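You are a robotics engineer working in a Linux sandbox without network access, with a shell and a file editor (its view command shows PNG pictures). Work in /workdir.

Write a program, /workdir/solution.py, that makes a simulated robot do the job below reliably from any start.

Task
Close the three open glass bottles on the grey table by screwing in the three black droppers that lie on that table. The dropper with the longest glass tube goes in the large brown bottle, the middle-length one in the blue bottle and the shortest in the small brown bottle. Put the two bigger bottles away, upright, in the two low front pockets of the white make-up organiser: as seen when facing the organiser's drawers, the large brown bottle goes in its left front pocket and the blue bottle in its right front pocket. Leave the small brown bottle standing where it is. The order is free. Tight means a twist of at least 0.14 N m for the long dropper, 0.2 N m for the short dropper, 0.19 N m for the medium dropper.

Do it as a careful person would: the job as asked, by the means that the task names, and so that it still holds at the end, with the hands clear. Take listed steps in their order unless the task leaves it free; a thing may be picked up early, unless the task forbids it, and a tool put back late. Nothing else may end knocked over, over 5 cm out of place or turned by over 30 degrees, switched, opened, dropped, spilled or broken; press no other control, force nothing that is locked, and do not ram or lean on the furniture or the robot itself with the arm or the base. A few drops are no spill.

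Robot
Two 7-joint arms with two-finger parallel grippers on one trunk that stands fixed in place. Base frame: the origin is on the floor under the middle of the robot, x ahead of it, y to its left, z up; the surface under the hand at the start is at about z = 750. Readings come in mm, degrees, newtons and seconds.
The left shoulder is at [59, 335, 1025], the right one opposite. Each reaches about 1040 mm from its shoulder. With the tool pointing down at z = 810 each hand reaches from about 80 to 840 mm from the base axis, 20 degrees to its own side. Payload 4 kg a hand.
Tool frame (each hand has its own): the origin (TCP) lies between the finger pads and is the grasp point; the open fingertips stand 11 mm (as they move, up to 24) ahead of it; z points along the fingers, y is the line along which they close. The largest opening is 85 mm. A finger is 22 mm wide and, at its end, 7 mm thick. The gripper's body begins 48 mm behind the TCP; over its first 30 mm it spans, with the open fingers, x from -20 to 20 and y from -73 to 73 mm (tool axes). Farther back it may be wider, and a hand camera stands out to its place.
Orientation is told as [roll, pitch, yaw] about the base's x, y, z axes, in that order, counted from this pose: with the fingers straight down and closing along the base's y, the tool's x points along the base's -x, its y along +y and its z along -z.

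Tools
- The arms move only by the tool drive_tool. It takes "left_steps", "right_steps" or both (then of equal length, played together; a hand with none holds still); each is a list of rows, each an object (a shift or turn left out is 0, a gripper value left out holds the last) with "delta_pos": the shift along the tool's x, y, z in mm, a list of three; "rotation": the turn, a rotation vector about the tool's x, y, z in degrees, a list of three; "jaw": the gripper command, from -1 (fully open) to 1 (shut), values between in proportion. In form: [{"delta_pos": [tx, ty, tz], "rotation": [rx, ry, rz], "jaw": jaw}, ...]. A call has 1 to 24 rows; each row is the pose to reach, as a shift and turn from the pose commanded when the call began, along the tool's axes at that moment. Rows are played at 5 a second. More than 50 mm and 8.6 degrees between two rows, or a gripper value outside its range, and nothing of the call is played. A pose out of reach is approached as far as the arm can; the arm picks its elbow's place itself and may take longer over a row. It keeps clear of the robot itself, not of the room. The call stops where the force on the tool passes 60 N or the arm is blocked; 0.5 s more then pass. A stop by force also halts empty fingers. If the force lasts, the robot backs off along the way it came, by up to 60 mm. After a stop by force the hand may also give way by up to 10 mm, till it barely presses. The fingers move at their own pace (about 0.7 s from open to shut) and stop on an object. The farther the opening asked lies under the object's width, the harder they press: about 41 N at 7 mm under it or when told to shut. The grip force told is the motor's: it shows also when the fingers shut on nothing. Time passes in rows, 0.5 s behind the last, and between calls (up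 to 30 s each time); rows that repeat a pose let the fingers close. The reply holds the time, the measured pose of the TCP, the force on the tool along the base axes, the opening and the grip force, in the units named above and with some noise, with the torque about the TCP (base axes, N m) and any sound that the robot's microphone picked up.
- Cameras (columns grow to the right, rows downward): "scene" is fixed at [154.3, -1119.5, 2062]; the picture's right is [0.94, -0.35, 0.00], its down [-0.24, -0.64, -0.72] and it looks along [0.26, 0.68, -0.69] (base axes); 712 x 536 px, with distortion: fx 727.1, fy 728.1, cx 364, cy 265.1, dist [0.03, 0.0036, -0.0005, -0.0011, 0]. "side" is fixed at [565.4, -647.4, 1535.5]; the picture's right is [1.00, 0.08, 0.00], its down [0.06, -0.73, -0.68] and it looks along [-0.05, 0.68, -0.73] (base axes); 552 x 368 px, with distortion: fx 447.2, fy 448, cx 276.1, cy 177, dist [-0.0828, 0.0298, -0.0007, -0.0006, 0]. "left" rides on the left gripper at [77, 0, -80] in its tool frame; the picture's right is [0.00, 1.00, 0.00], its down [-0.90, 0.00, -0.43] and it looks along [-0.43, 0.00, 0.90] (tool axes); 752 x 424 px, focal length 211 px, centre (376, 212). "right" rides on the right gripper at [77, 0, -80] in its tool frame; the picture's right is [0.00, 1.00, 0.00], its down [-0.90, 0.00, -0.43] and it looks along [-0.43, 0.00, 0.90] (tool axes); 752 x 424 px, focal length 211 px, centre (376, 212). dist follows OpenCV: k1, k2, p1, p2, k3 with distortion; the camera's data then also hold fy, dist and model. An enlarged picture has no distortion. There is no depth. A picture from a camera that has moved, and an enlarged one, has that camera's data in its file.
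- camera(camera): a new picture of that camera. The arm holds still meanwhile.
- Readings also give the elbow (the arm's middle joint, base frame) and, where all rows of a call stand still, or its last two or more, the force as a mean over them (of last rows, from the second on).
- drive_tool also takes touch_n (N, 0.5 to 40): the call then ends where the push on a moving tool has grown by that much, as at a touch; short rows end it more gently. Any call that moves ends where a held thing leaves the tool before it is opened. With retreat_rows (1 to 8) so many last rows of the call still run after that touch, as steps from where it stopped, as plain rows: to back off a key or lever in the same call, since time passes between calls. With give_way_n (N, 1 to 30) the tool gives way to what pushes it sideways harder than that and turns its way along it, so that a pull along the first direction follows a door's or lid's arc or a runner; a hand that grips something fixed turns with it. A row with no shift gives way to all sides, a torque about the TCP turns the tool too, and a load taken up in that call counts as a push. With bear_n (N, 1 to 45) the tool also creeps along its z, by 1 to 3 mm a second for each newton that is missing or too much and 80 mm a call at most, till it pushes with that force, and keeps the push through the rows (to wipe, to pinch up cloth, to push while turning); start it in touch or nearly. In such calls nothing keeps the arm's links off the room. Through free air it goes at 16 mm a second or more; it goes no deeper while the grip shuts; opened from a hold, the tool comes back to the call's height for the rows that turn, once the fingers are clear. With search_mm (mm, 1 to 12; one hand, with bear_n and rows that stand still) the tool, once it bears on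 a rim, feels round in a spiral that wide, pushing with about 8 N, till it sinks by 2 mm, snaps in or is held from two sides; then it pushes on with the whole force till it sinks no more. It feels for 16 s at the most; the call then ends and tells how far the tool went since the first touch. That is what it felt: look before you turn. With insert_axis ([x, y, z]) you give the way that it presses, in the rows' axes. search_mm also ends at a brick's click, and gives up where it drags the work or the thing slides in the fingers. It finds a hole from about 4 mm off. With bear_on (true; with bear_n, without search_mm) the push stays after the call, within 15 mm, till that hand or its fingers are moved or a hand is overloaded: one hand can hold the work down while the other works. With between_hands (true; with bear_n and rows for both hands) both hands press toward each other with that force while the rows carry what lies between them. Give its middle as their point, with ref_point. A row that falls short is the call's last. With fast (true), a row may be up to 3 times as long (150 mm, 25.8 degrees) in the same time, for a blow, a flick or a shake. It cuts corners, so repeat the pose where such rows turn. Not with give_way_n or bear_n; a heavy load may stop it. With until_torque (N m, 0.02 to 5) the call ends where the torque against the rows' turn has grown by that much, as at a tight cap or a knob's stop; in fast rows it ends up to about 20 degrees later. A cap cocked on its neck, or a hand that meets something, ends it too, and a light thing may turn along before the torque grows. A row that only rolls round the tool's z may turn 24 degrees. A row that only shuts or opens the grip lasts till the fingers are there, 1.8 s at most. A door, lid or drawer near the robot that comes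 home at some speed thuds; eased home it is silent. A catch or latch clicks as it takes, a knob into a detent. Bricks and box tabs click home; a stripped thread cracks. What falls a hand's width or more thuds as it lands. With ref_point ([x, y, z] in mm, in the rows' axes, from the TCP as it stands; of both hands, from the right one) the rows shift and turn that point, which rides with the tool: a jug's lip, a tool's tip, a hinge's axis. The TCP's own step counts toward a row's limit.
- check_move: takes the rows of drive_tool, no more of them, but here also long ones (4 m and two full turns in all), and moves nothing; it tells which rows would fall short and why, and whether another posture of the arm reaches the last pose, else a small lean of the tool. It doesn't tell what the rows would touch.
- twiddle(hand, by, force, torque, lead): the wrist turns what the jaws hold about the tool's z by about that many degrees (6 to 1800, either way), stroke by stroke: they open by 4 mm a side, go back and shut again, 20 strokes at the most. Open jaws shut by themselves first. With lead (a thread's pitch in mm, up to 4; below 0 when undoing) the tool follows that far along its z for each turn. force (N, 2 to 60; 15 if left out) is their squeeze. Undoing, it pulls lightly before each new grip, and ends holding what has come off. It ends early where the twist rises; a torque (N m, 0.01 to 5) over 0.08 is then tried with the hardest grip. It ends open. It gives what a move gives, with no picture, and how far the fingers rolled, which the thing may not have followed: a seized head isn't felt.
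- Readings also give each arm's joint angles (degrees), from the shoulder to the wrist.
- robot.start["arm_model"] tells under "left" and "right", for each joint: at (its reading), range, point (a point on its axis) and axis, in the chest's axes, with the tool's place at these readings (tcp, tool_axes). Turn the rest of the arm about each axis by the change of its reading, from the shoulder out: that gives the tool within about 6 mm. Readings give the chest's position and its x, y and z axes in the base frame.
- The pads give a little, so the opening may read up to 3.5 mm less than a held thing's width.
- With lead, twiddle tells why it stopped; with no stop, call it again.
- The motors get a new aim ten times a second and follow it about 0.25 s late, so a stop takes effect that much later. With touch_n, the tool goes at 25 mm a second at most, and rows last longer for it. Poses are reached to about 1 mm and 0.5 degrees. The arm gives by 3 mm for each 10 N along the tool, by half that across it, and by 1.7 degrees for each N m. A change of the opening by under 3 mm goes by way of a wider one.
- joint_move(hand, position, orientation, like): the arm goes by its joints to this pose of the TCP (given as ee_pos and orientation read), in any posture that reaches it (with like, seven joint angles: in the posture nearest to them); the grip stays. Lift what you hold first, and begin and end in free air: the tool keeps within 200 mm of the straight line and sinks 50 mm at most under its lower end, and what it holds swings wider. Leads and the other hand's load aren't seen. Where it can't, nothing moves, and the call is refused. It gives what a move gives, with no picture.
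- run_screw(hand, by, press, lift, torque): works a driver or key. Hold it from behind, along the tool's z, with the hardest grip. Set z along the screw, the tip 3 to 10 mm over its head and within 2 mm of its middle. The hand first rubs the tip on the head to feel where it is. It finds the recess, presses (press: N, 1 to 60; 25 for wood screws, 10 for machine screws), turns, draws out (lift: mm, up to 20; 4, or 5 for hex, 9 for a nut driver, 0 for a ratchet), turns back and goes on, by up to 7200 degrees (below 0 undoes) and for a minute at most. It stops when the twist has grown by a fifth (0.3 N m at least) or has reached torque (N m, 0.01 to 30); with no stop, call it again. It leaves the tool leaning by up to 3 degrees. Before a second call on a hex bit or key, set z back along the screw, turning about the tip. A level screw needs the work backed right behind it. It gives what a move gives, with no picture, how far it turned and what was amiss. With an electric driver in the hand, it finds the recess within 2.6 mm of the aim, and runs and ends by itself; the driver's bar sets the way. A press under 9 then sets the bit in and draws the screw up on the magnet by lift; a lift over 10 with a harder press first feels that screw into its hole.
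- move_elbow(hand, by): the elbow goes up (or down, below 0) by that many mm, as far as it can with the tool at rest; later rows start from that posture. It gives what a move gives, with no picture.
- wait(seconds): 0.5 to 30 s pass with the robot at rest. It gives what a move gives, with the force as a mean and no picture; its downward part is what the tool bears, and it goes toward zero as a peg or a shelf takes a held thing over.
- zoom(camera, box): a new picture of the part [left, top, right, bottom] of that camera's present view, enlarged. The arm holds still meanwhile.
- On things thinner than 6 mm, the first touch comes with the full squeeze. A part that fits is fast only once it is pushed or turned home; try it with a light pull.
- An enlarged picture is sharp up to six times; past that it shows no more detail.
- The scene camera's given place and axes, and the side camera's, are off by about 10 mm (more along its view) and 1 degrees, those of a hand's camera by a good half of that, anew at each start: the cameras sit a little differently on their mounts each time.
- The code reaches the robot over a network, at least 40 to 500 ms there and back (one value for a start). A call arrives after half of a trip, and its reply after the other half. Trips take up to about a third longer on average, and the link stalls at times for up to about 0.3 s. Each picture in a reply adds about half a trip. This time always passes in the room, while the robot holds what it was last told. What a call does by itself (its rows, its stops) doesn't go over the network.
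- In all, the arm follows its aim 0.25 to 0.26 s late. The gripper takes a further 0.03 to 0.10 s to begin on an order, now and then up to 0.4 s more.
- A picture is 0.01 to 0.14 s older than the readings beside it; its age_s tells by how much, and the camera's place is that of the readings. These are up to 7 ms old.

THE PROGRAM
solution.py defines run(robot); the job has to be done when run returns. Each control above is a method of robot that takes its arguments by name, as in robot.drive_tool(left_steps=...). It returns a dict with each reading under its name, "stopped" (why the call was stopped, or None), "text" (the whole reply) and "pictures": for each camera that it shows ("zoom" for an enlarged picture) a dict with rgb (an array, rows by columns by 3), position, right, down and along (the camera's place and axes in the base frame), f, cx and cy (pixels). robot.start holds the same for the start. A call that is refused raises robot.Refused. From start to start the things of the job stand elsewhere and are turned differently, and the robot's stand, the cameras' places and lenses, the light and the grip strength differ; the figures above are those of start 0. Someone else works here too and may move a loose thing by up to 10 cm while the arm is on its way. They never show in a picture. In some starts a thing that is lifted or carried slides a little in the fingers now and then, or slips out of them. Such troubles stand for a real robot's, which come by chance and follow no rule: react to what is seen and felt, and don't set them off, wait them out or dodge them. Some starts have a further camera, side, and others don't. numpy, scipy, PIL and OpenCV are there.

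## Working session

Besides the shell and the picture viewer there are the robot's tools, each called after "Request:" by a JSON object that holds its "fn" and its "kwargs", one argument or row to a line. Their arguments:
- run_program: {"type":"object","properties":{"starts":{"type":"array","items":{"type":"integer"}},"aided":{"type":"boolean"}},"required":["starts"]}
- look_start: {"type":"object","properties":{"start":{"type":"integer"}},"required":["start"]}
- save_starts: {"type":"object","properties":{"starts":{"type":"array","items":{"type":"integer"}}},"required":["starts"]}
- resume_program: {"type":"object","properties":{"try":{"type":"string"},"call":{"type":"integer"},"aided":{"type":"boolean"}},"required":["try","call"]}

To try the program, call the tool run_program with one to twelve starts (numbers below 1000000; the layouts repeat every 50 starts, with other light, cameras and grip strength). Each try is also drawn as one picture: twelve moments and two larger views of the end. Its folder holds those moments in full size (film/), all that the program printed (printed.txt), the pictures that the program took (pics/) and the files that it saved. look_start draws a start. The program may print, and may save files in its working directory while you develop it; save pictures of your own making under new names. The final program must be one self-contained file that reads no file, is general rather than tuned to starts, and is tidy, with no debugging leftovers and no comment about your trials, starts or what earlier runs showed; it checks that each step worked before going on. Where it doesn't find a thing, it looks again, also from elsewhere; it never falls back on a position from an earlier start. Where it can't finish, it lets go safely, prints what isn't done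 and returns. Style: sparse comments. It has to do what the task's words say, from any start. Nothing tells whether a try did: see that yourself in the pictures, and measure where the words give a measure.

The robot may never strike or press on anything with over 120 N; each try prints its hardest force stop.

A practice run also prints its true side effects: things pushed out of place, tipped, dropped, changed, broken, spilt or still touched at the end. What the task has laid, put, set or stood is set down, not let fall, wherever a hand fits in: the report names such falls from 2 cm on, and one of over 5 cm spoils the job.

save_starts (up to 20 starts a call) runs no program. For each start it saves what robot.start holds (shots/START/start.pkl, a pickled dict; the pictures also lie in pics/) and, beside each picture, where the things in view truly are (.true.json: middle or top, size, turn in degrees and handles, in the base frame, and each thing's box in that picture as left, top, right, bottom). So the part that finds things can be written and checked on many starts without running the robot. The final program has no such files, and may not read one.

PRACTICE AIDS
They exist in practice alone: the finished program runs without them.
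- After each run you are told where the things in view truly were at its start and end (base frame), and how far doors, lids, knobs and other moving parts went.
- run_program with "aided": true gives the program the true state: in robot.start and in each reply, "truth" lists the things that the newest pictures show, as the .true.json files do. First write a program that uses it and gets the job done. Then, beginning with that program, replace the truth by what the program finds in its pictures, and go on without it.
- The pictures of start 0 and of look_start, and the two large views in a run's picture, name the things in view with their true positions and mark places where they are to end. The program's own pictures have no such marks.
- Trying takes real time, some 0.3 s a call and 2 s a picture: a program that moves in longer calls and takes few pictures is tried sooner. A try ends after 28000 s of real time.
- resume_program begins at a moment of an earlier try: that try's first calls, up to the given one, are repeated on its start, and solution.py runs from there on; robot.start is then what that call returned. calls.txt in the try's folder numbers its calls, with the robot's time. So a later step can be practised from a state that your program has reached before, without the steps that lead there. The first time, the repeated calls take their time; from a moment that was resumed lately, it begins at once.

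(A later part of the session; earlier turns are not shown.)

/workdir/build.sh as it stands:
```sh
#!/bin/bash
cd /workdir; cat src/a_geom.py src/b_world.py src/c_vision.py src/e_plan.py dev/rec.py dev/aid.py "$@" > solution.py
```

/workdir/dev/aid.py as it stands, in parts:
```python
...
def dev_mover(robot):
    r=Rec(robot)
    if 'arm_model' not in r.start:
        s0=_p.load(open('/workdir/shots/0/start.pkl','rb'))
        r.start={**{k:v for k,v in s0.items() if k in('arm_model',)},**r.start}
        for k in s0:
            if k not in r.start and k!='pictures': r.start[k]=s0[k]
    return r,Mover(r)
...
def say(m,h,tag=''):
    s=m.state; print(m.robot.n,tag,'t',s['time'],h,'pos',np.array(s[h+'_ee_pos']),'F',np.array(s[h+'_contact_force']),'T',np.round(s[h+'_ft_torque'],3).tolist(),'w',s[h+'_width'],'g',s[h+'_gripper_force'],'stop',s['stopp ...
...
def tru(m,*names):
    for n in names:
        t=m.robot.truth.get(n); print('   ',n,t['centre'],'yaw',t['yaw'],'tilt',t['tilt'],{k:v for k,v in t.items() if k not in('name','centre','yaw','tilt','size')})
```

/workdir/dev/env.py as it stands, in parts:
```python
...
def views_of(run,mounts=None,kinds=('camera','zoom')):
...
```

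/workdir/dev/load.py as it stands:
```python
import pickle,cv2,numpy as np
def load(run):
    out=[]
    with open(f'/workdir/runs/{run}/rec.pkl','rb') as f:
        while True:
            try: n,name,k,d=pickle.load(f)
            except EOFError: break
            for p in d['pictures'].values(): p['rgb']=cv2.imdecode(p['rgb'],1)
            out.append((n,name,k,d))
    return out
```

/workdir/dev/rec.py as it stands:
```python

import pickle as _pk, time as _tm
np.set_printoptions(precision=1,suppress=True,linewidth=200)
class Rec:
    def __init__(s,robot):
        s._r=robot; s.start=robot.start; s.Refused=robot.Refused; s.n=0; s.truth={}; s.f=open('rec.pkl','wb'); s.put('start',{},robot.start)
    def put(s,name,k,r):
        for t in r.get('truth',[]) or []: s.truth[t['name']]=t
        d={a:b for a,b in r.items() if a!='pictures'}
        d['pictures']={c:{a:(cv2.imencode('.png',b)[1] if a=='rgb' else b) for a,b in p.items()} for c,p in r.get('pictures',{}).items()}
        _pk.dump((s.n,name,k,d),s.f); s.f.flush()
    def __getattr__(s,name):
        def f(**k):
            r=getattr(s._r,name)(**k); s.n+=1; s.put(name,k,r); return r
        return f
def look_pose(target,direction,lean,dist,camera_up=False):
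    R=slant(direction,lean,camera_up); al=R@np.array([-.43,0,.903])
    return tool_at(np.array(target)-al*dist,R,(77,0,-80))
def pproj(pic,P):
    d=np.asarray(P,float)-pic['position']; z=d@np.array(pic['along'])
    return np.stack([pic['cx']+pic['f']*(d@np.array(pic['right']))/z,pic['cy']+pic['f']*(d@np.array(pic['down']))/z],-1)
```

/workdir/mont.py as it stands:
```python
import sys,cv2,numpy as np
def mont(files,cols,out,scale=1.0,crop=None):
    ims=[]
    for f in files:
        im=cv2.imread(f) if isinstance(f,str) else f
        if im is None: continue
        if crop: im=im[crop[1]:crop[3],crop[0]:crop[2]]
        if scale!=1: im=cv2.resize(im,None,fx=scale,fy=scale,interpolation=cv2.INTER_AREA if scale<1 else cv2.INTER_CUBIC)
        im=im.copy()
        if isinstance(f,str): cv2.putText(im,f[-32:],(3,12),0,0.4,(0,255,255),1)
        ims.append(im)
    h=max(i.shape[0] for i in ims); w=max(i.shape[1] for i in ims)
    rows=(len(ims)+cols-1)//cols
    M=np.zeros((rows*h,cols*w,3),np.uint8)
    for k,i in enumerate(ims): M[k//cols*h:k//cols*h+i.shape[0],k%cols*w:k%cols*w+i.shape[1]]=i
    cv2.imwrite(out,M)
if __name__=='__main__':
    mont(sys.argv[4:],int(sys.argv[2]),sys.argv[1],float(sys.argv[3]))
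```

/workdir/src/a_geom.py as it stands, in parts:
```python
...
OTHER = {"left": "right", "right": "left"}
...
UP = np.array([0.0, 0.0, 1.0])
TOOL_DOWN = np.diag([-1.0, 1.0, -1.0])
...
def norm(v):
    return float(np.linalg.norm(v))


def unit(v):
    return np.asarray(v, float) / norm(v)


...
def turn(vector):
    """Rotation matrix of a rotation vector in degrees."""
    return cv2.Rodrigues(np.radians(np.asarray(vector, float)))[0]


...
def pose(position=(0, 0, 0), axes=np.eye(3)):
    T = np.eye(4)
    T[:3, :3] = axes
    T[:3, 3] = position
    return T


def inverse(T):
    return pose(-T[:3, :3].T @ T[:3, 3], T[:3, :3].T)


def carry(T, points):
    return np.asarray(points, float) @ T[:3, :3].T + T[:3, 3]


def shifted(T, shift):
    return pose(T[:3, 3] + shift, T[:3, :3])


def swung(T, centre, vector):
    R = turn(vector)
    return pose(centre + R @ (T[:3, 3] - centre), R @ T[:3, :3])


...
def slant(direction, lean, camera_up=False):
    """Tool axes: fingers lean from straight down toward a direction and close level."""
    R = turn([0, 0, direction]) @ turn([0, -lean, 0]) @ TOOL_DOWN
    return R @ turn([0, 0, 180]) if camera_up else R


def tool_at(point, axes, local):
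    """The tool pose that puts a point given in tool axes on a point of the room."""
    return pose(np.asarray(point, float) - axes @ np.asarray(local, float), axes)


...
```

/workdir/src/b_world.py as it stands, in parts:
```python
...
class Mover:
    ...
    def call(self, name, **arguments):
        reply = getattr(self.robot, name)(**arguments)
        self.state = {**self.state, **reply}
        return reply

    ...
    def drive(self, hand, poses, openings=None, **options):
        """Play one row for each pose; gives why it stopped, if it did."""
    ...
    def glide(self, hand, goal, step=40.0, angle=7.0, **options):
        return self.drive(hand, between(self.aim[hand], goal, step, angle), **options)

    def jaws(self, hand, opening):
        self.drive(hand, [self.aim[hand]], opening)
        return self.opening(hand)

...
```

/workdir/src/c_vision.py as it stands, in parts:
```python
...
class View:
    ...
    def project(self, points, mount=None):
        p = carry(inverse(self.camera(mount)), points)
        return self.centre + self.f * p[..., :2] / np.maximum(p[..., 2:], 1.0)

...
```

```bash
cd /workdir; cat > dev/trace.py <<'E'
import sys; sys.path.insert(0,'/workdir/dev')
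from load import *
np.set_printoptions(precision=2,suppress=True,linewidth=220)
run=sys.argv[1]; h=sys.argv[2]; a=int(sys.argv[3]) if len(sys.argv)>3 else 0; b=int(sys.argv[4]) if len(sys.argv)>4 else 9999
for n,name,k,d in load(run):
    if h+'_ee_pos' in d and a<=n<=b:
        r=k.get(h+'_steps'); e=''
        if r: e=f"{len(r)} {np.array(r[-1]['delta_pos'])} {np.array(r[-1]['rotation'])}"
        print(n,name[:5],d['time'],np.array(d[h+'_ee_pos']),np.array(d[h+'_orientation']),np.array(d[h+'_elbow']).round(),e,d.get('stopped') or '')
E
python3 dev/trace.py 010_start0 right; python3 dev/trace.py 011_start0 right; p=runs/011_start0/pics; python3 mont.py v/a.png 2 1 $(ls $p/*zoom.png | tail -4)
```

```text
0 start 0.0 [ 426.9 -171.4 1092.5] [0. 0. 0.] [ 172. -356. 1428.]  
1 joint 2.4 [ 426.8 -171.4 1092.5] [0. 0. 0.] [ 172. -356. 1428.]  
2 joint 4.6 [ 400.  -340.6 1020. ] [  0.2   0.  -50.1] [ 106. -378. 1441.]  
3 drive 6.4 [ 400.4 -340.3 1020.1] [  0.1  -0.1 -50. ] [ 106. -378. 1441.] 1 [0. 0. 0.] [ 0. -0. -0.] 
4 joint 9.4 [ 514.4 -196.   938.3] [ -9.7 -21.  -28.5] [ 279. -307. 1383.]  
5 joint 12.3 [449.8 160.2 840.5] [  0.1 -44.9  -0.1] [ 255.  -61. 1283.]  
6 drive 13.3 [449.9 159.8 784.6] [  0.2 -45.1  -0.2] [ 260.  -33. 1248.] 2 [39.69  0.01 39.61] [ 0.02  0.   -0.  ] 
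7 drive 14.2 [450.5 160.5 784.9] [ -0.4 -44.8   0.2] [ 260.  -36. 1251.] 1 [0.37 0.2  0.2 ] [ 0.06  0.1  -0.14] 
8 drive 15.0 [449.9 159.9 784.5] [  0.3 -45.   -0.2] [ 263.  -39. 1248.] 1 [ 1.01 -0.5  -0.01] [-0.26 -0.2   0.14] 
9 drive 15.9 [449.2 159.3 783. ] [  0.2 -45.   -0.2] [ 256.  -35. 1250.] 1 [0.3  0.1  0.13] [ 0.16  0.   -0.14] 
10 drive 16.9 [449.  159.5 784.2] [ -0.3 -44.9   0.2] [ 256.  -35. 1250.] 1 [-1.26  0.7  -0.43] [ 0.06  0.   -0.14] 
11 drive 17.9 [448.8 158.8 775.9] [ -0.4 -44.8   0.3] [ 267.  -34. 1240.] 1 [5.67 0.03 5.65] [ 0. -0.  0.] 
12 drive 19.1 [448.9 158.7 776.9] [ -0.4 -44.8   0.3] [ 262.  -31. 1242.] 1 [0. 0. 0.] [ 0. -0.  0.] 
14 drive 20.7 [448.3 161.3 855.4] [ -0.2 -45.    0.2] [ 254.  -65. 1289.] 3 [-56.67  -0.3  -56.47] [ 0. -0.  0.] 
17 joint 25.5 [ 676.4   57.6 1063.2] [ -0.1  44.7 -89.8] [ 435. -349. 1213.]  
18 joint 26.6 [ 700.4   76.5 1002.7] [ -0.2  45.  -90.3] [ 453. -331. 1178.]  
21 drive 28.2 [ 700.5   76.  1003.1] [ -0.1  45.  -90.2] [ 452. -331. 1177.]  
22 joint 32.6 [ 700.5   76.  1003.1] [ -0.1  45.  -90.2] [ 452. -331. 1177.]  
23 joint 36.8 [ 700.5   76.  1003.2] [ -0.1  45.  -90.2] [ 452. -331. 1177.]  
24 joint 38.0 [ 700.6   75.8 1003.2] [  0.   45.  -90.2] [ 452. -331. 1177.]  
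25 drive 39.5 [ 700.7   75.8 1003.2] [  0.   45.  -90.2] [ 452. -331. 1177.]  
26 drive 40.3 [ 700.8   75.8 1003.1] [ -0.1  45.  -90.2] [ 452. -331. 1177.]  
27 drive 41.1 [ 700.7   75.8 1003.1] [ -0.1  45.  -90.2] [ 452. -331. 1177.]  
28 drive 42.8 [ 700.7   75.8 1003.2] [ -0.1  45.  -90.2] [ 452. -331. 1177.]  
0 start 43.0 [ 700.8   75.5 1003.1] [  0.1  44.9 -90. ] [ 454. -333. 1178.]  
1 wait 44.1 [ 700.8   75.5 1003.1] [  0.1  44.9 -90. ] [ 454. -333. 1178.]  
4 drive 45.5 [701.4  71.6 981. ] [  0.2  44.9 -90. ] [ 457. -340. 1170.] 1 [-19.41   0.18  13.53] [0.1 0.1 0. ] 
5 drive 46.6 [701.7  71.8 978.2] [ -0.6  45.1 -90. ] [ 454. -339. 1164.] 1 [-1.05 -0.4   0.63] [0.2 0.1 0. ] 
6 drive 47.6 [701.5  70.2 980. ] [  0.2  44.9 -90. ] [ 456. -344. 1169.] 1 [ 0.79 -0.71 -1.49] [-0.6 -0.1 -0. ] 
7 drive 48.4 [700.5  72.3 979.6] [  0.1  44.9 -90. ] [ 458. -342. 1167.] 1 [ 0.65 -0.51  0.91] [0.2 0.1 0. ] 
8 drive 49.2 [700.8  70.1 980.1] [  0.4  45.3 -89.8] [ 456. -342. 1165.] 1 [-0.55  0.5  -0.86] [0.1 0.1 0. ] 
9 wait 50.3 [700.7  70.5 979.7] [  0.3  45.4 -89.8] [ 456. -342. 1165.]  
12 drive 53.2 [688.1  78.9 980.4] [  -0.2   45.1 -150.1] [ 287. -202. 1356.] 8 [  5.7  -12.51   6.36] [-42.4   -0.22  42.35] 
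13 drive 54.0 [688.   78.8 979.9] [  -0.1   45.  -150.1] [ 285. -200. 1357.] 1 [-0.75 -0.56  0.08] [-0.13 -0.1  -0.07] 
14 drive 54.8 [687.1  80.3 979.6] [  -0.1   45.  -150. ] [ 286. -201. 1352.] 1 [-0.3  -0.6  -0.18] [-0.03  0.   -0.07] 
15 drive 55.6 [687.5  78.3 979.5] [  -0.1   45.  -150. ] [ 291. -201. 1354.] 1 [-0.07  1.15 -0.37] [-0.1 -0.   0. ] 
16 drive 56.6 [686.4  79.1 979.9] [  -0.1   45.  -150. ] [ 287. -202. 1356.] 1 [ 0.47 -0.78  0.02] [-0.1 -0.   0. ] 
17 wait 57.7 [686.5  79.  980.1] [  -0.1   45.  -150. ] [ 287. -202. 1356.]  
20 drive 59.6 [694.   74.6 980.9] [  -0.2   45.1 -120.1] [ 392. -350. 1284.] 4 [2.13 8.64 1.99] [ 21.55   0.19 -21.1 ] 
21 drive 60.4 [693.1  72.3 978.7] [  -0.2   45.1 -120.2] [ 392. -349. 1284.] 1 [-1.8  -0.14 -0.26] [-0.13 -0.1  -0.07] 
22 drive 61.5 [693.4  73.4 980.4] [   0.2   44.9 -119.8] [ 389. -350. 1283.] 1 [ 1.48 -0.51 -0.1 ] [-0.06 -0.1  -0.14] 
23 drive 62.3 [692.3  74.2 979.3] [   0.2   44.9 -119.8] [ 389. -350. 1283.] 1 [-0.5  -0.22  0.33] [0.06 0.1  0.14] 
24 drive 63.1 [693.5  73.8 980.4] [   0.2   44.9 -119.9] [ 389. -350. 1283.] 1 [ 0.17  1.14 -0.55] [0.06 0.1  0.14] 
25 wait 64.2 [693.3  73.8 980.5] [   0.2   44.9 -119.8] [ 389. -350. 1283.]  
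28 drive 65.5 [693.6  75.1 974.7] [   0.2   44.8 -119.9] [ 393. -350. 1282.] 1 [-2.9  -0.27  4.11] [ 0.07  0.   -0.07] 
29 drive 66.3 [693.6  72.4 975.4] [  -0.7   45.2 -120.5] [ 394. -351. 1279.] 1 [-1.12  0.46 -1.28] [0.13 0.2  0.07] 
30 drive 67.1 [692.3  73.4 974.5] [   0.1   44.9 -119.8] [ 392. -350. 1282.] 1 [ 0.04 -0.89  0.87] [-0.34 -0.2  -0.35] 
31 drive 68.0 [692.8  73.4 975.1] [   0.2   44.9 -119.8] [ 394. -348. 1284.] 1 [0.52 0.74 0.09] [-0.04  0.1   0.14] 
32 drive 68.8 [693.7  72.8 974.9] [   0.    45.4 -120. ] [ 394. -353. 1282.] 1 [-0.08  0.3   0.33] [0.06 0.1  0.14] 
33 wait 69.9 [693.7  73.  975.1] [   0.    45.4 -119.9] [ 391. -350. 1281.]  
```

View /workdir/v/a.png

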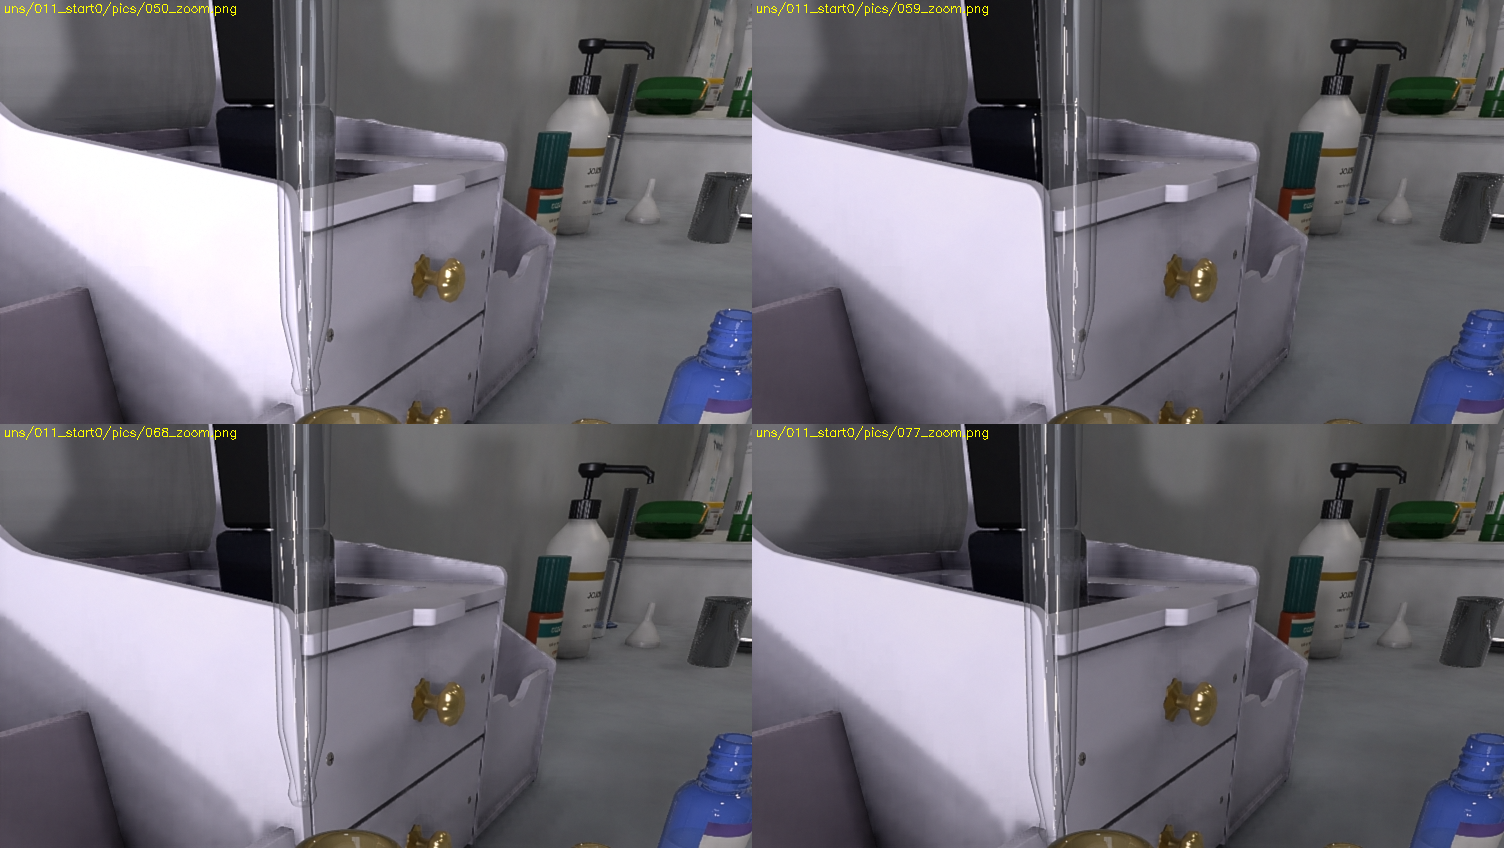

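```bash
cd /workdir; cat > dev/t12.py <<'E'
exec(open('/workdir/dev/env.py').read())
M,_=pickle.load(open('runs/008_start0/cal.pkl','rb')); print(M)
V,M,T=views_of('011_start0',M,('zoom',))
def tool(st,h): return pose(st[h+'_ee_pos'],Rotation.from_euler('xyz',st[h+'_orientation'],degrees=True).as_matrix()@TOOL_DOWN)
px=[(305,392),(322,380),(302,381)]
def f(p): return np.concatenate([v.project(carry(tool(v.state,'right'),p))-u for v,u in zip(V[1:],px)])
s=least_squares(f,[-67,0,89.]); print(s.x,s.fun)
for v in V: print(carry(inverse(tool(v.state,'right')),v.truth['long dropper']['centre']))
rim=np.array([-3.9,0,26.1]); print(s.x-rim,norm(s.x-rim),unit(s.x-rim))
E
python3 dev/t12.py
```

```text
{'left': array([ 2.66,  1.63, -2.47,  0.35, -0.05, -0.2 ]), 'right': array([-3.36,  6.42, -0.78,  0.09,  0.5 ,  0.55])}
[-66.2    3.46  94.28] [-0.16  2.1  -0.31 -1.62  1.14 -0.58]
[-21.56   1.12  46.43]
[-21.68   1.12  45.96]
[-21.69   0.9   46.33]
[-22.09   1.2   46.46]
[-21.51   1.45  46.69]
[-62.3    3.46  68.18] 92.42654559711993 [-0.67  0.04  0.74]
```

```bash
cd /workdir; cat > dev/x_3.py <<'E'
def run(robot):
    r,m=dev_mover(robot)
    w,h='right','left'; foot=np.array([701,87,750.]); top=foot+111*UP
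    rim=np.array([-4.6,0.27,28.0]); d=unit([-0.680,0.035,0.732])
    def at(z,direction):
        R=slant(direction,45,True); a=np.cross(R@d,-UP); R=turn(np.degrees(a))@R
        return tool_at(top+z*UP,R,rim)
    def z():
        m.call('wait',seconds=0.5)
        p=m.call('camera',camera=h)['pictures'][h]
        u,v=pproj(p,top)
        m.call('zoom',camera=h,box=[int(u-90),int(max(0,v-60)),int(u+90),int(v+60)]); tru(m,'long dropper'); say(m,w); say(m,h); print('rim',carry(m.tool(w),rim))
    m.glide(w,at(98,90)); z()
    m.glide(w,at(80,90),touch_n=3); z()
    m.glide(w,at(8,90),touch_n=3); z()
    m.glide(w,at(-15,90),step=2,touch_n=3); z()
    print(m.state['text'][:300])
E
./build.sh dev/x_3.py
```

```text
(no output)
```

Request:
{"fn": "resume_program", "kwargs": {
  "try": "010_start0",
  "call": 30,
  "aided": true
}}

```text
start 0: the program ran to its end; ended at 58 s after 16 calls; force stops 0; side effects: bottle large is still touched; bottle large/cap is still touched; picture: runs/012_start0/film.png
truly, at the start (base frame, mm): large dropper bottle middle [701.0, 87.0, 805.0], turned -22.0 degrees; lavender bottle middle [655.0, -124.0, 789.0], turned -72.0 degrees; slim dropper bottle middle [686.0, -44.0, 779.0], turned 50.0 degrees; organiser right front pocket top [809.0, -202.0, 757.0], turned -90.0 degrees; long dropper middle [496.0, 160.0, 758.0], turned -90.0 degrees; short dropper middle [534.0, 15.0, 761.0], turned 165.0 degrees; medium dropper middle [479.0, -180.0, 760.0], turned -90.0 degrees; perfume cap middle [813.0, -51.0, 909.0], turned -82.0 degrees; perfume bottle middle [813.0, -51.0, 861.0], turned -82.0 degrees; organiser lid middle [843.0, -67.0, 870.0], turned to -0.0 degrees (shut 0.0, open 67.0)
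truly, at the end (base frame, mm): large dropper bottle middle [701.0, 87.0, 806.0], turned -22.0 degrees; lavender bottle middle [655.0, -124.0, 789.0], turned -72.0 degrees; slim dropper bottle middle [686.0, -44.0, 779.0], turned 50.0 degrees; organiser left front pocket top [809.0, 67.0, 757.0], turned -90.0 degrees; organiser right front pocket top [809.0, -202.0, 757.0], turned -90.0 degrees; long dropper middle [701.0, 87.0, 826.0], turned -176.0 degrees; perfume bottle middle [813.0, -51.0, 861.0], turned -82.0 degrees; perfume cap middle [813.0, -51.0, 909.0], turned -82.0 degrees; short dropper middle [534.0, 15.0, 761.0], turned 165.0 degrees; organiser lid middle [843.0, -67.0, 870.0], turned to -0.0 degrees (shut 0.0, open 67.0); organiser top drawer middle [846.0, -67.0, 830.0], slid to 0.0 (shut 0.0, open 140.0); organiser bottom drawer middle [846.0, -67.0, 773.0], slid to 0.0 (shut 0.0, open 140.0); make-up organiser middle [855.0, -68.0, 879.0], turned -90.0 degrees; swivel mirror middle [896.0, -67.0, 988.0], turned to 124.1 degrees (shut 0.0, open 180.0); medium dropper middle [479.0, -180.0, 760.0], turned -90.0 degrees
truly, parts that move: organiser lid turns from 0 (shut) to 67 (open) degrees: -0 at the start, -0 to -0 on the way, -0 at the end; organiser top drawer slides from 0 (shut) to 140 (open) mm: 0 at the start, 0 to 0 on the way, 0 at the end; organiser bottom drawer slides from 0 (shut) to 140 (open) mm: 0 at the start, 0 to 0 on the way, 0 at the end; swivel mirror turns from 0 (shut) to 180 (open) degrees: 124.1 at the start, 124.1 to 124.1 on the way, 124.1 at the end
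    long dropper [701.0, 87.0, 935.0] yaw -176.0 tilt 1 {'foot_top_z': [870.0, 1000.0]}
4  t 44.9 right pos [701.8  71.6 983.7] F [0.  0.4 0. ] T [0.04, -0.03, 0.0] w 21.7 g 40.6 stop None
4  t 44.9 left pos [696.5  95.1 805.8] F [1.2 0.5 0.4] T [0.01, 0.01, 0.01] w 41.3 g 40.4 stop None
rim [701.2  87.3 960.1]
    long dropper [702.0, 89.0, 917.0] yaw -176.0 tilt 1 {'foot_top_z': [852.0, 981.0]}
8  t 48.1 right pos [702.6  73.1 964.9] F [-0.1 -0.1  0.3] T [0.0, 0.0, -0.02] w 21.7 g 41.1 stop None
8  t 48.1 left pos [696.5  95.1 805.8] F [-1.3  0.1  0.4] T [-0.03, 0.02, -0.03] w 41.3 g 40.4 stop None
rim [702.   88.8 941.3]
    long dropper [700.0, 85.0, 845.0] yaw -176.0 tilt 1 {'foot_top_z': [780.0, 909.0]}
12  t 53.1 right pos [700.9  69.3 893.2] F [-0.5 -0.4  1. ] T [-0.01, -0.02, 0.01] w 21.7 g 40.8 stop None
12  t 53.1 left pos [696.5  95.1 805.8] F [0.7 0.2 0. ] T [-0.01, 0.01, -0.01] w 41.3 g 40.4 stop None
rim [700.3  85.  869.6]
    long dropper [701.0, 87.0, 826.0] yaw -176.0 tilt 0 {'foot_top_z': [762.0, 891.0]}
16  t 57.9 right pos [702.   71.3 875. ] F [0.3 1.3 1.1] T [-0.03, -0.02, 0.04] w 21.7 g 40.2 stop None
16  t 57.9 left pos [696.6  95.1 805.9] F [ 0.3 -1.   0.1] T [0.03, 0.04, -0.03] w 41.3 g 40.6 stop None
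rim [701.4  87.  851.4]
3.53 times; it has an f, cx and cy of its own
```

```bash
cd /workdir; p=runs/012_start0/pics; python3 mont.py v/a.png 2 0.8 $(ls $p/*zoom.png | tail -4)
```

```text
(no output)
```

View /workdir/v/a.png

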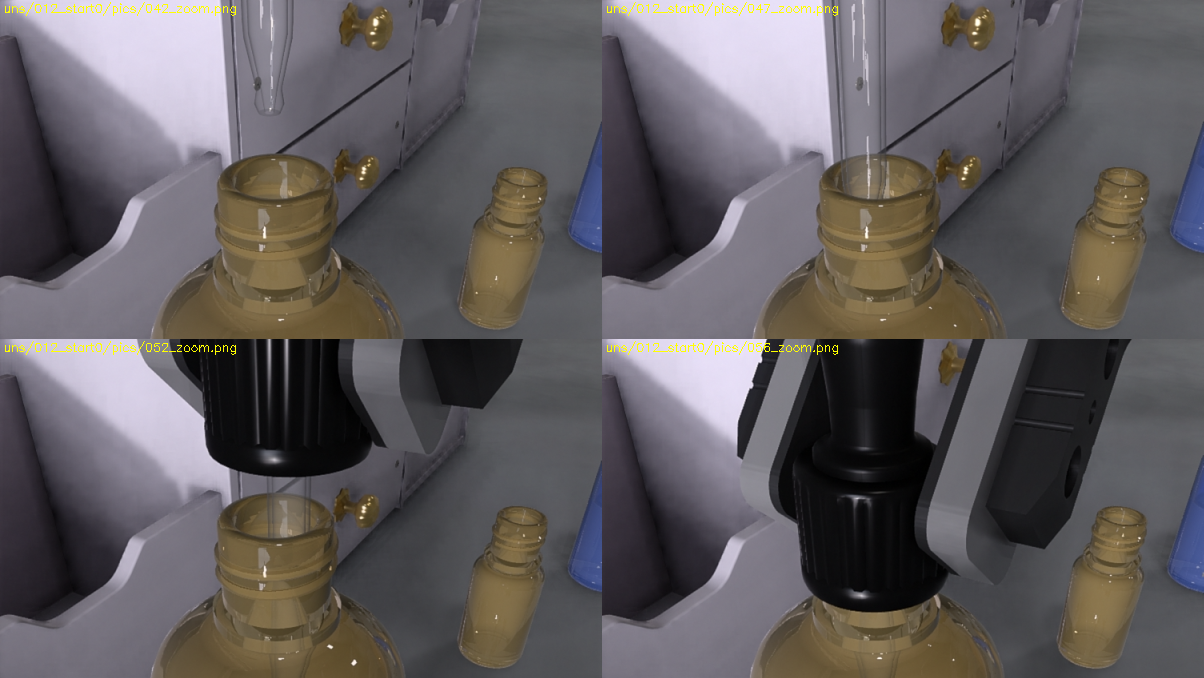

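```bash
cd /workdir; python3 dev/trace.py 012_start0 right 9; cat > dev/x_4.py <<'E'
def run(robot):
    r,m=dev_mover(robot)
    w,h='right','left'; foot=np.array([701,87,750.]); top=foot+111*UP
    rim=np.array([-4.6,0.27,28.0])
    def z():
        p=m.call('camera',camera=h)['pictures'][h]
        t=r.truth['long dropper']; print('     ',t['centre'],t['yaw'],t['tilt'],t['foot_top_z'],r.truth['large dropper bottle']['yaw'],'rim',carry(m.tool(w),rim))
    ax=carry(m.tool(w),rim); A=m.tool(w); m.aim[w]=A
    for k in range(14):
        A0=m.aim[w]
        poses=[shifted(swung(A0,ax,(0,0,-a)),-UP*a/360*2.7) for a in np.arange(6,61,6)]
        s=m.drive(w,poses,until_torque=0.16); say(m,w,'turn'); 
        txt=m.state['text']; 
        if 'sound' in txt or 'sound' in m.state: print(txt)
        z()
        if s: print(txt[:400]); break
        E=m.aim[w]
        m.drive(w,[E]+[swung(E,ax,(0,0,a)) for a in np.arange(7.5,61,7.5)],31); 
        m.jaws(w,0); say(m,w,'shut')
    p=m.call('camera',camera=h)['pictures'][h]; u,v=pproj(p,top)
    m.call('zoom',camera=h,box=[int(u-90),int(max(0,v-60)),int(u+90),int(v+60)])
E
./build.sh dev/x_4.py
```

```text
9 drive 52.0 [700.8  68.6 892.6] [ -2.7  42.9 -91.6] [ 467. -344. 1124.] 2 [-48.97   2.52  52.72] [0. 0. 0.] 
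10 wait 53.1 [700.9  69.3 893.2] [ -2.7  42.9 -91.5] [ 468. -338. 1126.]  
13 drive 56.7 [702.   71.3 875. ] [ -2.6  42.9 -91.5] [ 472. -342. 1119.] 12 [-15.64   0.8   16.84] [0. 0. 0.] stopped in row 12 (right hand): the force on the tool changed by as much as was asked; the commanded pose now lies on the row's line, as far along as the tool got
14 wait 57.9 [702.   71.3 875. ] [ -2.6  42.9 -91.5] [ 472. -342. 1119.]  
```

Request:
{"fn": "resume_program", "kwargs": {
  "try": "012_start0",
  "call": 46,
  "aided": true
}}

```text
start 0: the program ran to its end; ended at 112 s after 32 calls; force stops 0; side effects: bottle large is still touched; bottle large/cap is still touched; picture: runs/013_start0/film.png
truly, at the start (base frame, mm): large dropper bottle middle [701.0, 87.0, 805.0], turned -22.0 degrees; lavender bottle middle [655.0, -124.0, 789.0], turned -72.0 degrees; slim dropper bottle middle [686.0, -44.0, 779.0], turned 50.0 degrees; organiser right front pocket top [809.0, -202.0, 757.0], turned -90.0 degrees; long dropper middle [496.0, 160.0, 758.0], turned -90.0 degrees; short dropper middle [534.0, 15.0, 761.0], turned 165.0 degrees; medium dropper middle [479.0, -180.0, 760.0], turned -90.0 degrees; perfume cap middle [813.0, -51.0, 909.0], turned -82.0 degrees; perfume bottle middle [813.0, -51.0, 861.0], turned -82.0 degrees; organiser lid middle [843.0, -67.0, 870.0], turned to -0.0 degrees (shut 0.0, open 67.0)
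truly, at the end (base frame, mm): large dropper bottle middle [701.0, 88.0, 806.0], turned -22.0 degrees; lavender bottle middle [655.0, -124.0, 789.0], turned -72.0 degrees; slim dropper bottle middle [686.0, -44.0, 779.0], turned 50.0 degrees; organiser left front pocket top [809.0, 67.0, 757.0], turned -90.0 degrees; organiser right front pocket top [809.0, -202.0, 757.0], turned -90.0 degrees; long dropper middle [701.0, 88.0, 823.0], turned 96.0 degrees; perfume bottle middle [813.0, -51.0, 861.0], turned -82.0 degrees; perfume cap middle [813.0, -51.0, 909.0], turned -82.0 degrees; short dropper middle [534.0, 15.0, 761.0], turned 165.0 degrees; organiser lid middle [843.0, -67.0, 870.0], turned to -0.0 degrees (shut 0.0, open 67.0); organiser top drawer middle [846.0, -67.0, 830.0], slid to 0.0 (shut 0.0, open 140.0); organiser bottom drawer middle [846.0, -67.0, 773.0], slid to 0.0 (shut 0.0, open 140.0); make-up organiser middle [855.0, -68.0, 879.0], turned -90.0 degrees; swivel mirror middle [896.0, -67.0, 988.0], turned to 124.1 degrees (shut 0.0, open 180.0); medium dropper middle [479.0, -180.0, 760.0], turned -90.0 degrees
truly, parts that move: organiser lid turns from 0 (shut) to 67 (open) degrees: -0 at the start, -0 to -0 on the way, -0 at the end; organiser top drawer slides from 0 (shut) to 140 (open) mm: 0 at the start, 0 to 0 on the way, 0 at the end; organiser bottom drawer slides from 0 (shut) to 140 (open) mm: 0 at the start, 0 to 0 on the way, 0 at the end; swivel mirror turns from 0 (shut) to 180 (open) degrees: 124.1 at the start, 124.1 to 124.1 on the way, 124.1 at the end
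ne
5 turn t 68.2 right pos [687.8  79.1 874.5] F [ 1.6 -0.6  1.7] T [-0.03, -0.08, -0.02] w 21.5 g 41.3 stop None
      [701.0, 87.0, 825.0] 64.0 0 [761.0, 890.0] -22.0 rim [701.1  87.5 850.9]
8 shut t 72.4 right pos [701.2  73.  873. ] F [ 3.2 -1.7  0.3] T [-0.05, -0.07, 0.0] w 21.2 g 40.7 stop None
9 turn t 75.1 right pos [688.2  79.2 872.8] F [ 3.9  0.4 -0.8] T [-0.08, -0.14, -0.02] w 21.2 g 40.8 stop None
      [700.0, 87.0, 825.0] 6.0 0 [760.0, 890.0] -22.0 rim [701.6  87.5 849.2]
12 shut t 79.7 right pos [701.1  73.  873. ] F [1.7 0.5 0.2] T [0.01, -0.05, 0.03] w 22.0 g 40.6 stop None
13 turn t 82.4 right pos [688.1  78.4 872.6] F [ 3.2 -0.2  0.1] T [0.04, -0.05, 0.02] w 22.0 g 41.1 stop None
      [699.0, 86.0, 825.0] -54.0 0 [760.0, 889.0] -22.0 rim [701.4  86.8 849. ]
16 shut t 87.4 right pos [702.1  72.1 873.8] F [-0.9  0.5 -0.2] T [0.04, 0.01, 0.05] w 21.5 g 41.4 stop None
17 turn t 90.3 right pos [688.   78.5 873.6] F [ 1.9  0.5 -0.1] T [0.06, -0.03, 0.02] w 21.5 g 41.1 stop None
      [701.0, 86.0, 824.0] -114.0 0 [759.0, 889.0] -22.0 rim [701.4  86.9 850. ]
20 shut t 94.8 right pos [701.7  71.6 874.1] F [-0.1  0.1  0.9] T [0.01, -0.04, -0.01] w 21.3 g 40.8 stop None
21 turn t 97.4 right pos [687.7  78.4 873.8] F [ 1.8 -0.2 -0.2] T [0.04, -0.09, 0.0] w 21.3 g 40.5 stop None
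      [700.0, 87.0, 824.0] -174.0 0 [759.0, 888.0] -22.0 rim [701.   86.8 850.2]
24 shut t 101.8 right pos [701.4  71.6 872.8] F [ 0.5 -0.5  0.2] T [0.01, 0.0, -0.04] w 21.6 g 40.3 stop None
25 turn t 104.5 right pos [688.4  78.2 872.3] F [-0.8 -0.4 -0.4] T [0.06, 0.09, 0.02] w 21.6 g 40.6 stop None
      [701.0, 86.0, 823.0] 126.0 0 [758.0, 888.0] -22.0 rim [701.7  86.6 848.7]
28 shut t 108.8 right pos [701.6  71.3 872.2] F [ 0.6 -0.3  0.8] T [-0.01, 0.01, -0.01] w 21.6 g 41.1 stop None
29 turn t 110.8 right pos [692.2  74.6 872. ] F [-0.2 -0.5  0.4] T [-0.15, -0.03, -0.25] w 21.6 g 40.9 stop stopped in row 7 (right hand): the torque grew by the amount asked; the commanded pose is now the measured one
      [701.0, 88.0, 823.0] 96.0 0 [758.0, 888.0] -22.0 rim [700.6  88.  848.5]
time: 110.8
left_ee_pos: [695.6, 96.0, 805.8]
left_orientation: [-0.2, 78.1, 119.4]
left_contact_force: [0.0, 0.0, 0.5]
left_ft_torque: [0.12, 0.04, 0.22]
left_width: 41.3
left_gripper_force: 40.3
left_joint angles: [-22.6, 75.7, -30.7, 92.3, 82.6, -46.4, -8.6]
left_elbow: [432.6, 492.0, 1130.2]
right_ee_pos: [692.2, 74.6, 872.0]
right_orientation: [-2.6, 43.2, -125.7]
right_contact_force: [-0.2,
```

```bash
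cd /workdir; cat > dev/x_5.py <<'E'
def twist(m,h,ax,n=4):
    out=[]
    for _ in range(n):
        m.call('wait',seconds=0.5)
        out.append([m.state[g+'_ft_torque'][2]+np.cross((m.tool(g)[:3,3]-ax)/1000,m.state[g+'_mean force'])[2] for g in (h,OTHER[h])])
    return np.round(np.mean(out,0),3).tolist()
def run(robot):
    r,m=dev_mover(robot)
    w,h='right','left'
    rim=np.array([-4.6,0.27,28.0])
    ax=carry(m.tool(w),rim); A=m.tool(w)
    def z(tag):
        tw=twist(m,w,ax)
        m.call('camera',camera=h)
        t=r.truth['long dropper']; print(tag,tw,t['yaw'],r.truth['large dropper bottle']['yaw'],m.state[w+'_orientation'],m.state[h+'_orientation'],np.array(m.state[w+'_mean force']))
    z('start')
    m.jaws(w,31); z('open')
    m.glide(w,swung(m.aim[w],ax,(0,0,30))); m.jaws(w,0); z('shut')
    for k in range(16):
        m.glide(w,swung(m.aim[w],ax,(0,0,-2.5))); txt=m.state['text']
        if 'crack' in txt or 'sound' in txt or 'hear' in txt: print(txt[:200],txt[-200:],[k for k in m.state])
        z(k)
    m.jaws(w,31); z('open')
E
./build.sh dev/x_5.py
```

```text
(no output)
```

Request:
{"fn": "resume_program", "kwargs": {
  "try": "013_start0",
  "call": 75,
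  "aided": true
}}

```text
start 0: the program ran to its end; ended at 223 s after 120 calls; force stops 0; side effects: bottle large is still touched; picture: runs/014_start0/film.png
truly, at the start (base frame, mm): large dropper bottle middle [701.0, 87.0, 805.0], turned -22.0 degrees; lavender bottle middle [655.0, -124.0, 789.0], turned -72.0 degrees; slim dropper bottle middle [686.0, -44.0, 779.0], turned 50.0 degrees; organiser right front pocket top [809.0, -202.0, 757.0], turned -90.0 degrees; long dropper middle [496.0, 160.0, 758.0], turned -90.0 degrees; short dropper middle [534.0, 15.0, 761.0], turned 165.0 degrees; medium dropper middle [479.0, -180.0, 760.0], turned -90.0 degrees; perfume cap middle [813.0, -51.0, 909.0], turned -82.0 degrees; perfume bottle middle [813.0, -51.0, 861.0], turned -82.0 degrees; organiser lid middle [843.0, -67.0, 870.0], turned to -0.0 degrees (shut 0.0, open 67.0)
truly, at the end (base frame, mm): large dropper bottle middle [701.0, 87.0, 806.0], turned -22.0 degrees; lavender bottle middle [655.0, -124.0, 789.0], turned -72.0 degrees; slim dropper bottle middle [686.0, -44.0, 779.0], turned 50.0 degrees; organiser left front pocket top [809.0, 67.0, 757.0], turned -90.0 degrees; organiser right front pocket top [809.0, -202.0, 757.0], turned -90.0 degrees; long dropper middle [701.0, 87.0, 823.0], turned 94.0 degrees; perfume bottle middle [813.0, -51.0, 861.0], turned -82.0 degrees; short dropper middle [534.0, 15.0, 761.0], turned 165.0 degrees; perfume cap middle [813.0, -51.0, 909.0], turned -82.0 degrees; organiser lid middle [843.0, -67.0, 870.0], turned to -0.0 degrees (shut 0.0, open 67.0); organiser top drawer middle [846.0, -67.0, 830.0], slid to 0.0 (shut 0.0, open 140.0); organiser bottom drawer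 middle [846.0, -67.0, 773.0], slid to 0.0 (shut 0.0, open 140.0); make-up organiser middle [855.0, -68.0, 879.0], turned -90.0 degrees; swivel mirror middle [896.0, -67.0, 988.0], turned to 124.1 degrees (shut 0.0, open 180.0); medium dropper middle [479.0, -180.0, 760.0], turned -90.0 degrees
truly, parts that move: organiser lid turns from 0 (shut) to 67 (open) degrees: -0 at the start, -0 to -0 on the way, -0 at the end; organiser top drawer slides from 0 (shut) to 140 (open) mm: 0 at the start, 0 to 0 on the way, 0 at the end; organiser bottom drawer slides from 0 (shut) to 140 (open) mm: 0 at the start, 0 to 0 on the way, 0 at the end; swivel mirror turns from 0 (shut) to 180 (open) degrees: 124.1 at the start, 124.1 to 124.1 on the way, 124.1 at the end
start [-0.246, 0.25] 96.0 -22.0 [-2.9, 43.2, -124.8] [0.0, 78.1, 119.7] [-0.3 -0.1 -0.1]
open [-0.005, 0.0] 96.0 -22.0 [-2.9, 43.2, -124.3] [0.0, 78.2, 119.3] [-0.1 -0.1  0.1]
shut [0.01, 0.006] 96.0 -22.0 [-3.1, 43.3, -94.5] [0.2, 78.1, 119.4] [-1.8 -0.1  0.8]
0 [0.255, -0.236] 94.0 -23.0 [-3.0, 43.3, -96.4] [0.5, 78.2, 119.3] [-0.4 -0.4  0. ]
1 [0.384, -0.348] 93.0 -23.0 [-2.9, 43.4, -98.5] [0.7, 78.2, 119.3] [-0.4 -0.6 -0.3]
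2 [0.356, -0.345] 93.0 -23.0 [-2.6, 43.6, -100.8] [0.3, 78.2, 119.0] [-0.9 -0.9  3.1]
3 [0.35, -0.342] 93.0 -23.0 [-2.9, 43.5, -103.6] [0.5, 78.3, 119.2] [-0.8 -1.9  2.5]
4 [0.245, -0.252] 93.0 -23.0 [-2.9, 43.4, -106.2] [0.4, 78.2, 119.2] [-0.5 -1.5  2.8]
5 [0.276, -0.273] 93.0 -23.0 [-2.7, 43.6, -108.6] [0.1, 78.3, 118.8] [ 0.8 -1.6  2.7]
6 [0.254, -0.259] 93.0 -23.0 [-2.8, 43.6, -111.2] [0.4, 78.3, 119.2] [ 0.1 -2.4  3.8]
7 [0.327, -0.332] 93.0 -23.0 [-2.6, 43.5, -113.4] [0.6, 78.2, 119.3] [-0.3 -2.3  2.8]
8 [0.379, -0.381] 93.0 -23.0 [-2.6, 43.3, -115.8] [0.3, 78.2, 118.8] [ 0.6 -0.8  3.4]
9 [0.432, -0.447] 93.0 -23.0 [-2.6, 43.5, -118.2] [1.2, 78.2, 119.7] [-0.5 -1.8 -0.2]
10 [0.501, -0.484] 93.0 -23.0 [-2.9, 43.4, -120.7] [1.2, 78.1, 119.5] [-1.  -0.4  2.5]
11 [0.54, -0.527] 93.0 -23.0 [-2.8, 43.4, -123.4] [0.3, 78.1, 118.6] [0.3 0.4 2.6]
12 [0.44, -0.42] 93.0 -23.0 [-2.7, 43.5, -126.0] [0.0, 78.2, 118.5] [1.1 0.7 0.2]
13 [0.276, -0.283] 93.0 -23.0 [-2.7, 43.2, -128.8] [-0.4, 78.2, 118.4] [ 1.5 -0.   2.8]
14 [0.283, -0.279] 93.0 -23.0 [-2.9, 43.1, -131.3] [-0.1, 78.2, 118.7] [ 1.5 -0.2  3.1]
15 [0.221, -0.242] 93.0 -23.0 [-3.0, 43.2, -133.9] [0.8, 78.2, 119.6] [ 0.5 -1.8 -0.1]
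open [-0.002, 0.006] 94.0 -22.0 [-2.9, 43.2, -134.4] [0.0, 78.2, 119.2] [-0.2  0.  -0.1]
```

```bash
cd /workdir; head -8 runs/014_start0/printed.txt
```

```text
start [-0.246, 0.25] 96.0 -22.0 [-2.9, 43.2, -124.8] [0.0, 78.1, 119.7] [-0.3 -0.1 -0.1]
open [-0.005, 0.0] 96.0 -22.0 [-2.9, 43.2, -124.3] [0.0, 78.2, 119.3] [-0.1 -0.1  0.1]
shut [0.01, 0.006] 96.0 -22.0 [-3.1, 43.3, -94.5] [0.2, 78.1, 119.4] [-1.8 -0.1  0.8]
0 [0.255, -0.236] 94.0 -23.0 [-3.0, 43.3, -96.4] [0.5, 78.2, 119.3] [-0.4 -0.4  0. ]
1 [0.384, -0.348] 93.0 -23.0 [-2.9, 43.4, -98.5] [0.7, 78.2, 119.3] [-0.4 -0.6 -0.3]
2 [0.356, -0.345] 93.0 -23.0 [-2.6, 43.6, -100.8] [0.3, 78.2, 119.0] [-0.9 -0.9  3.1]
3 [0.35, -0.342] 93.0 -23.0 [-2.9, 43.5, -103.6] [0.5, 78.3, 119.2] [-0.8 -1.9  2.5]
4 [0.245, -0.252] 93.0 -23.0 [-2.9, 43.4, -106.2] [0.4, 78.2, 119.2] [-0.5 -1.5  2.8]
```

```bash
cd /workdir; cat > dev/x_6.py <<'E'
def run(robot):
    r,m=dev_mover(robot)
    w,h='right','left'; foot=np.array([701,87,750.]); top=foot+111*UP
    rim=np.array([-4.6,0.27,28.0]); d=unit([-0.680,0.035,0.732])
    def at(z,direction,off=(0,0,0),tilt=(0,0,0)):
        R=slant(direction,45,True); a=np.cross(R@d,-UP); R=turn(tilt)@turn(np.degrees(a))@R
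        return tool_at(top+z*UP+off,R,rim)
    for off,tilt in (((1,0,0),0),((2,0,0),0),((3,0,0),0),((0,-1,0),0),((0,-2,0),0),((0,-3,0),0),((-2,2,0),0),((0,0,0),3),((0,0,0),6)):
        m.glide(w,at(5,90,off,(tilt,0,0)),step=5); 
        s=m.glide(w,at(-15,90,off,(tilt,0,0)),step=1,touch_n=3); F=np.array(m.state[w+'_contact_force'])
        m.call('camera',camera=h); t=r.truth['long dropper']
        print(off,tilt,'rim',carry(m.tool(w),rim)-top,F,np.array(m.state[h+'_contact_force']),t['centre'],t['tilt'],r.truth['large dropper bottle']['centre'],carry(inverse(m.tool(w)),t['centre']),bool(s))
        m.glide(w,shifted(m.aim[w],UP*(top[2]+5-carry(m.aim[w],rim)[2])),step=3,touch_n=8); 
        if m.state['stopped']: say(m,w,'up')
E
./build.sh dev/x_6.py
```

```text
(no output)
```

Request:
{"fn": "resume_program", "kwargs": {
  "try": "012_start0",
  "call": 42,
  "aided": true
}}

```text
start 0: the program ran to its end; ended at 104 s after 36 calls; force stops 0; side effects: bottle large is still touched; bottle large/cap is still touched; picture: runs/015_start0/film.png
truly, at the start (base frame, mm): large dropper bottle middle [701.0, 87.0, 805.0], turned -22.0 degrees; lavender bottle middle [655.0, -124.0, 789.0], turned -72.0 degrees; slim dropper bottle middle [686.0, -44.0, 779.0], turned 50.0 degrees; organiser right front pocket top [809.0, -202.0, 757.0], turned -90.0 degrees; long dropper middle [496.0, 160.0, 758.0], turned -90.0 degrees; short dropper middle [534.0, 15.0, 761.0], turned 165.0 degrees; medium dropper middle [479.0, -180.0, 760.0], turned -90.0 degrees; perfume cap middle [813.0, -51.0, 909.0], turned -82.0 degrees; perfume bottle middle [813.0, -51.0, 861.0], turned -82.0 degrees; organiser lid middle [843.0, -67.0, 870.0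], turned to -0.0 degrees (shut 0.0, open 67.0)
truly, at the end (base frame, mm): large dropper bottle middle [700.0, 87.0, 806.0], turned -22.0 degrees; lavender bottle middle [655.0, -124.0, 789.0], turned -72.0 degrees; slim dropper bottle middle [686.0, -44.0, 779.0], turned 50.0 degrees; organiser right front pocket top [809.0, -202.0, 757.0], turned -90.0 degrees; long dropper middle [701.0, 87.0, 841.0], turned -175.0 degrees; perfume cap middle [813.0, -51.0, 909.0], turned -82.0 degrees; perfume bottle middle [813.0, -51.0, 861.0], turned -82.0 degrees; short dropper middle [534.0, 15.0, 761.0], turned 165.0 degrees; organiser lid middle [843.0, -67.0, 870.0], turned to -0.0 degrees (shut 0.0, open 67.0); organiser top drawer middle [846.0, -67.0, 830.0], slid to 0.0 (shut 0.0, open 140.0); organiser bottom drawer middle [846.0, -67.0, 773.0], slid to 0.0 (shut 0.0, open 140.0); make-up organiser middle [855.0, -68.0, 879.0], turned -90.0 degrees; swivel mirror middle [896.0, -67.0, 988.0], turned to 124.1 degrees (shut 0.0, open 180.0); medium dropper middle [479.0, -180.0, 760.0], turned -90.0 degrees
truly, parts that move: organiser lid turns from 0 (shut) to 67 (open) degrees: -0 at the start, -0 to -0 on the way, -0 at the end; organiser top drawer slides from 0 (shut) to 140 (open) mm: 0 at the start, 0 to 0 on the way, 0 at the end; organiser bottom drawer slides from 0 (shut) to 140 (open) mm: 0 at the start, 0 to 0 on the way, 0 at the end; swivel mirror turns from 0 (shut) to 180 (open) degrees: 124.1 at the start, 124.1 to 124.1 on the way, 124.1 at the end
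(1, 0, 0) 0 rim [ 2.6  0.5 -0.5] [0.6 0.6 0.5] [ 0.4 -1.  -0.3] [704.0, 87.0, 836.0] 1 [701.0, 87.0, 806.0] [-21.6   1.5  45.6] True
(2, 0, 0) 0 rim [ 0.1  0.9 -9.4] [-0.1  0.5  0.3] [ 0.5 -0.1  0.4] [701.0, 87.0, 826.0] 0 [701.0, 87.0, 805.0] [-22.7   1.   46.1] True
(3, 0, 0) 0 rim [ 3.7  1.3 -0.3] [-1.1 -0.3  0.5] [ 0.4 -1.5  0. ] [704.0, 88.0, 835.0] 1 [702.0, 87.0, 805.0] [-22.4   0.6  46.6] True
(0, -1, 0) 0 rim [-1.1 -1.6 -0.4] [0.7 1.  0.9] [-0.9 -0.4 -0.6] [700.0, 85.0, 836.0] 0 [702.0, 87.0, 806.0] [-21.5   1.2  45.8] True
(0, -2, 0) 0 rim [ 0.9 -2.3 -0.3] [0.1 1.6 1.2] [0.8 0.1 1. ] [702.0, 85.0, 835.0] 0 [702.0, 87.0, 806.0] [-21.9   1.1  46.9] True
(0, -3, 0) 0 rim [-0.1 -2.  -0.4] [0.5 0.4 1.1] [-0.4 -0.6  0.6] [701.0, 85.0, 836.0] 1 [702.0, 87.0, 806.0] [-21.3   1.4  46. ] True
(-2, 2, 0) 0 rim [-0.4  0.6 -9.4] [0.3 1.  1.1] [-0.9 -1.3 -0.1] [701.0, 87.0, 827.0] 0 [701.0, 87.0, 806.0] [-21.7   1.4  45.6] True
(0, 0, 0) 3 rim [-0.9  1.2 -9.2] [ 1.   0.2 -1.1] [-1.4  0.5  0.4] [700.0, 87.0, 827.0] 0 [700.0, 87.0, 806.0] [-23.2   1.   44.4] True
(0, 0, 0) 6 rim [-0.9  0.3 -9.2] [-0.4  1.2  0.8] [-0.5 -1.3  0.2] [700.0, 86.0, 827.0] 1 [700.0, 86.0, 806.0] [-24.3   1.   43.2] True
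```

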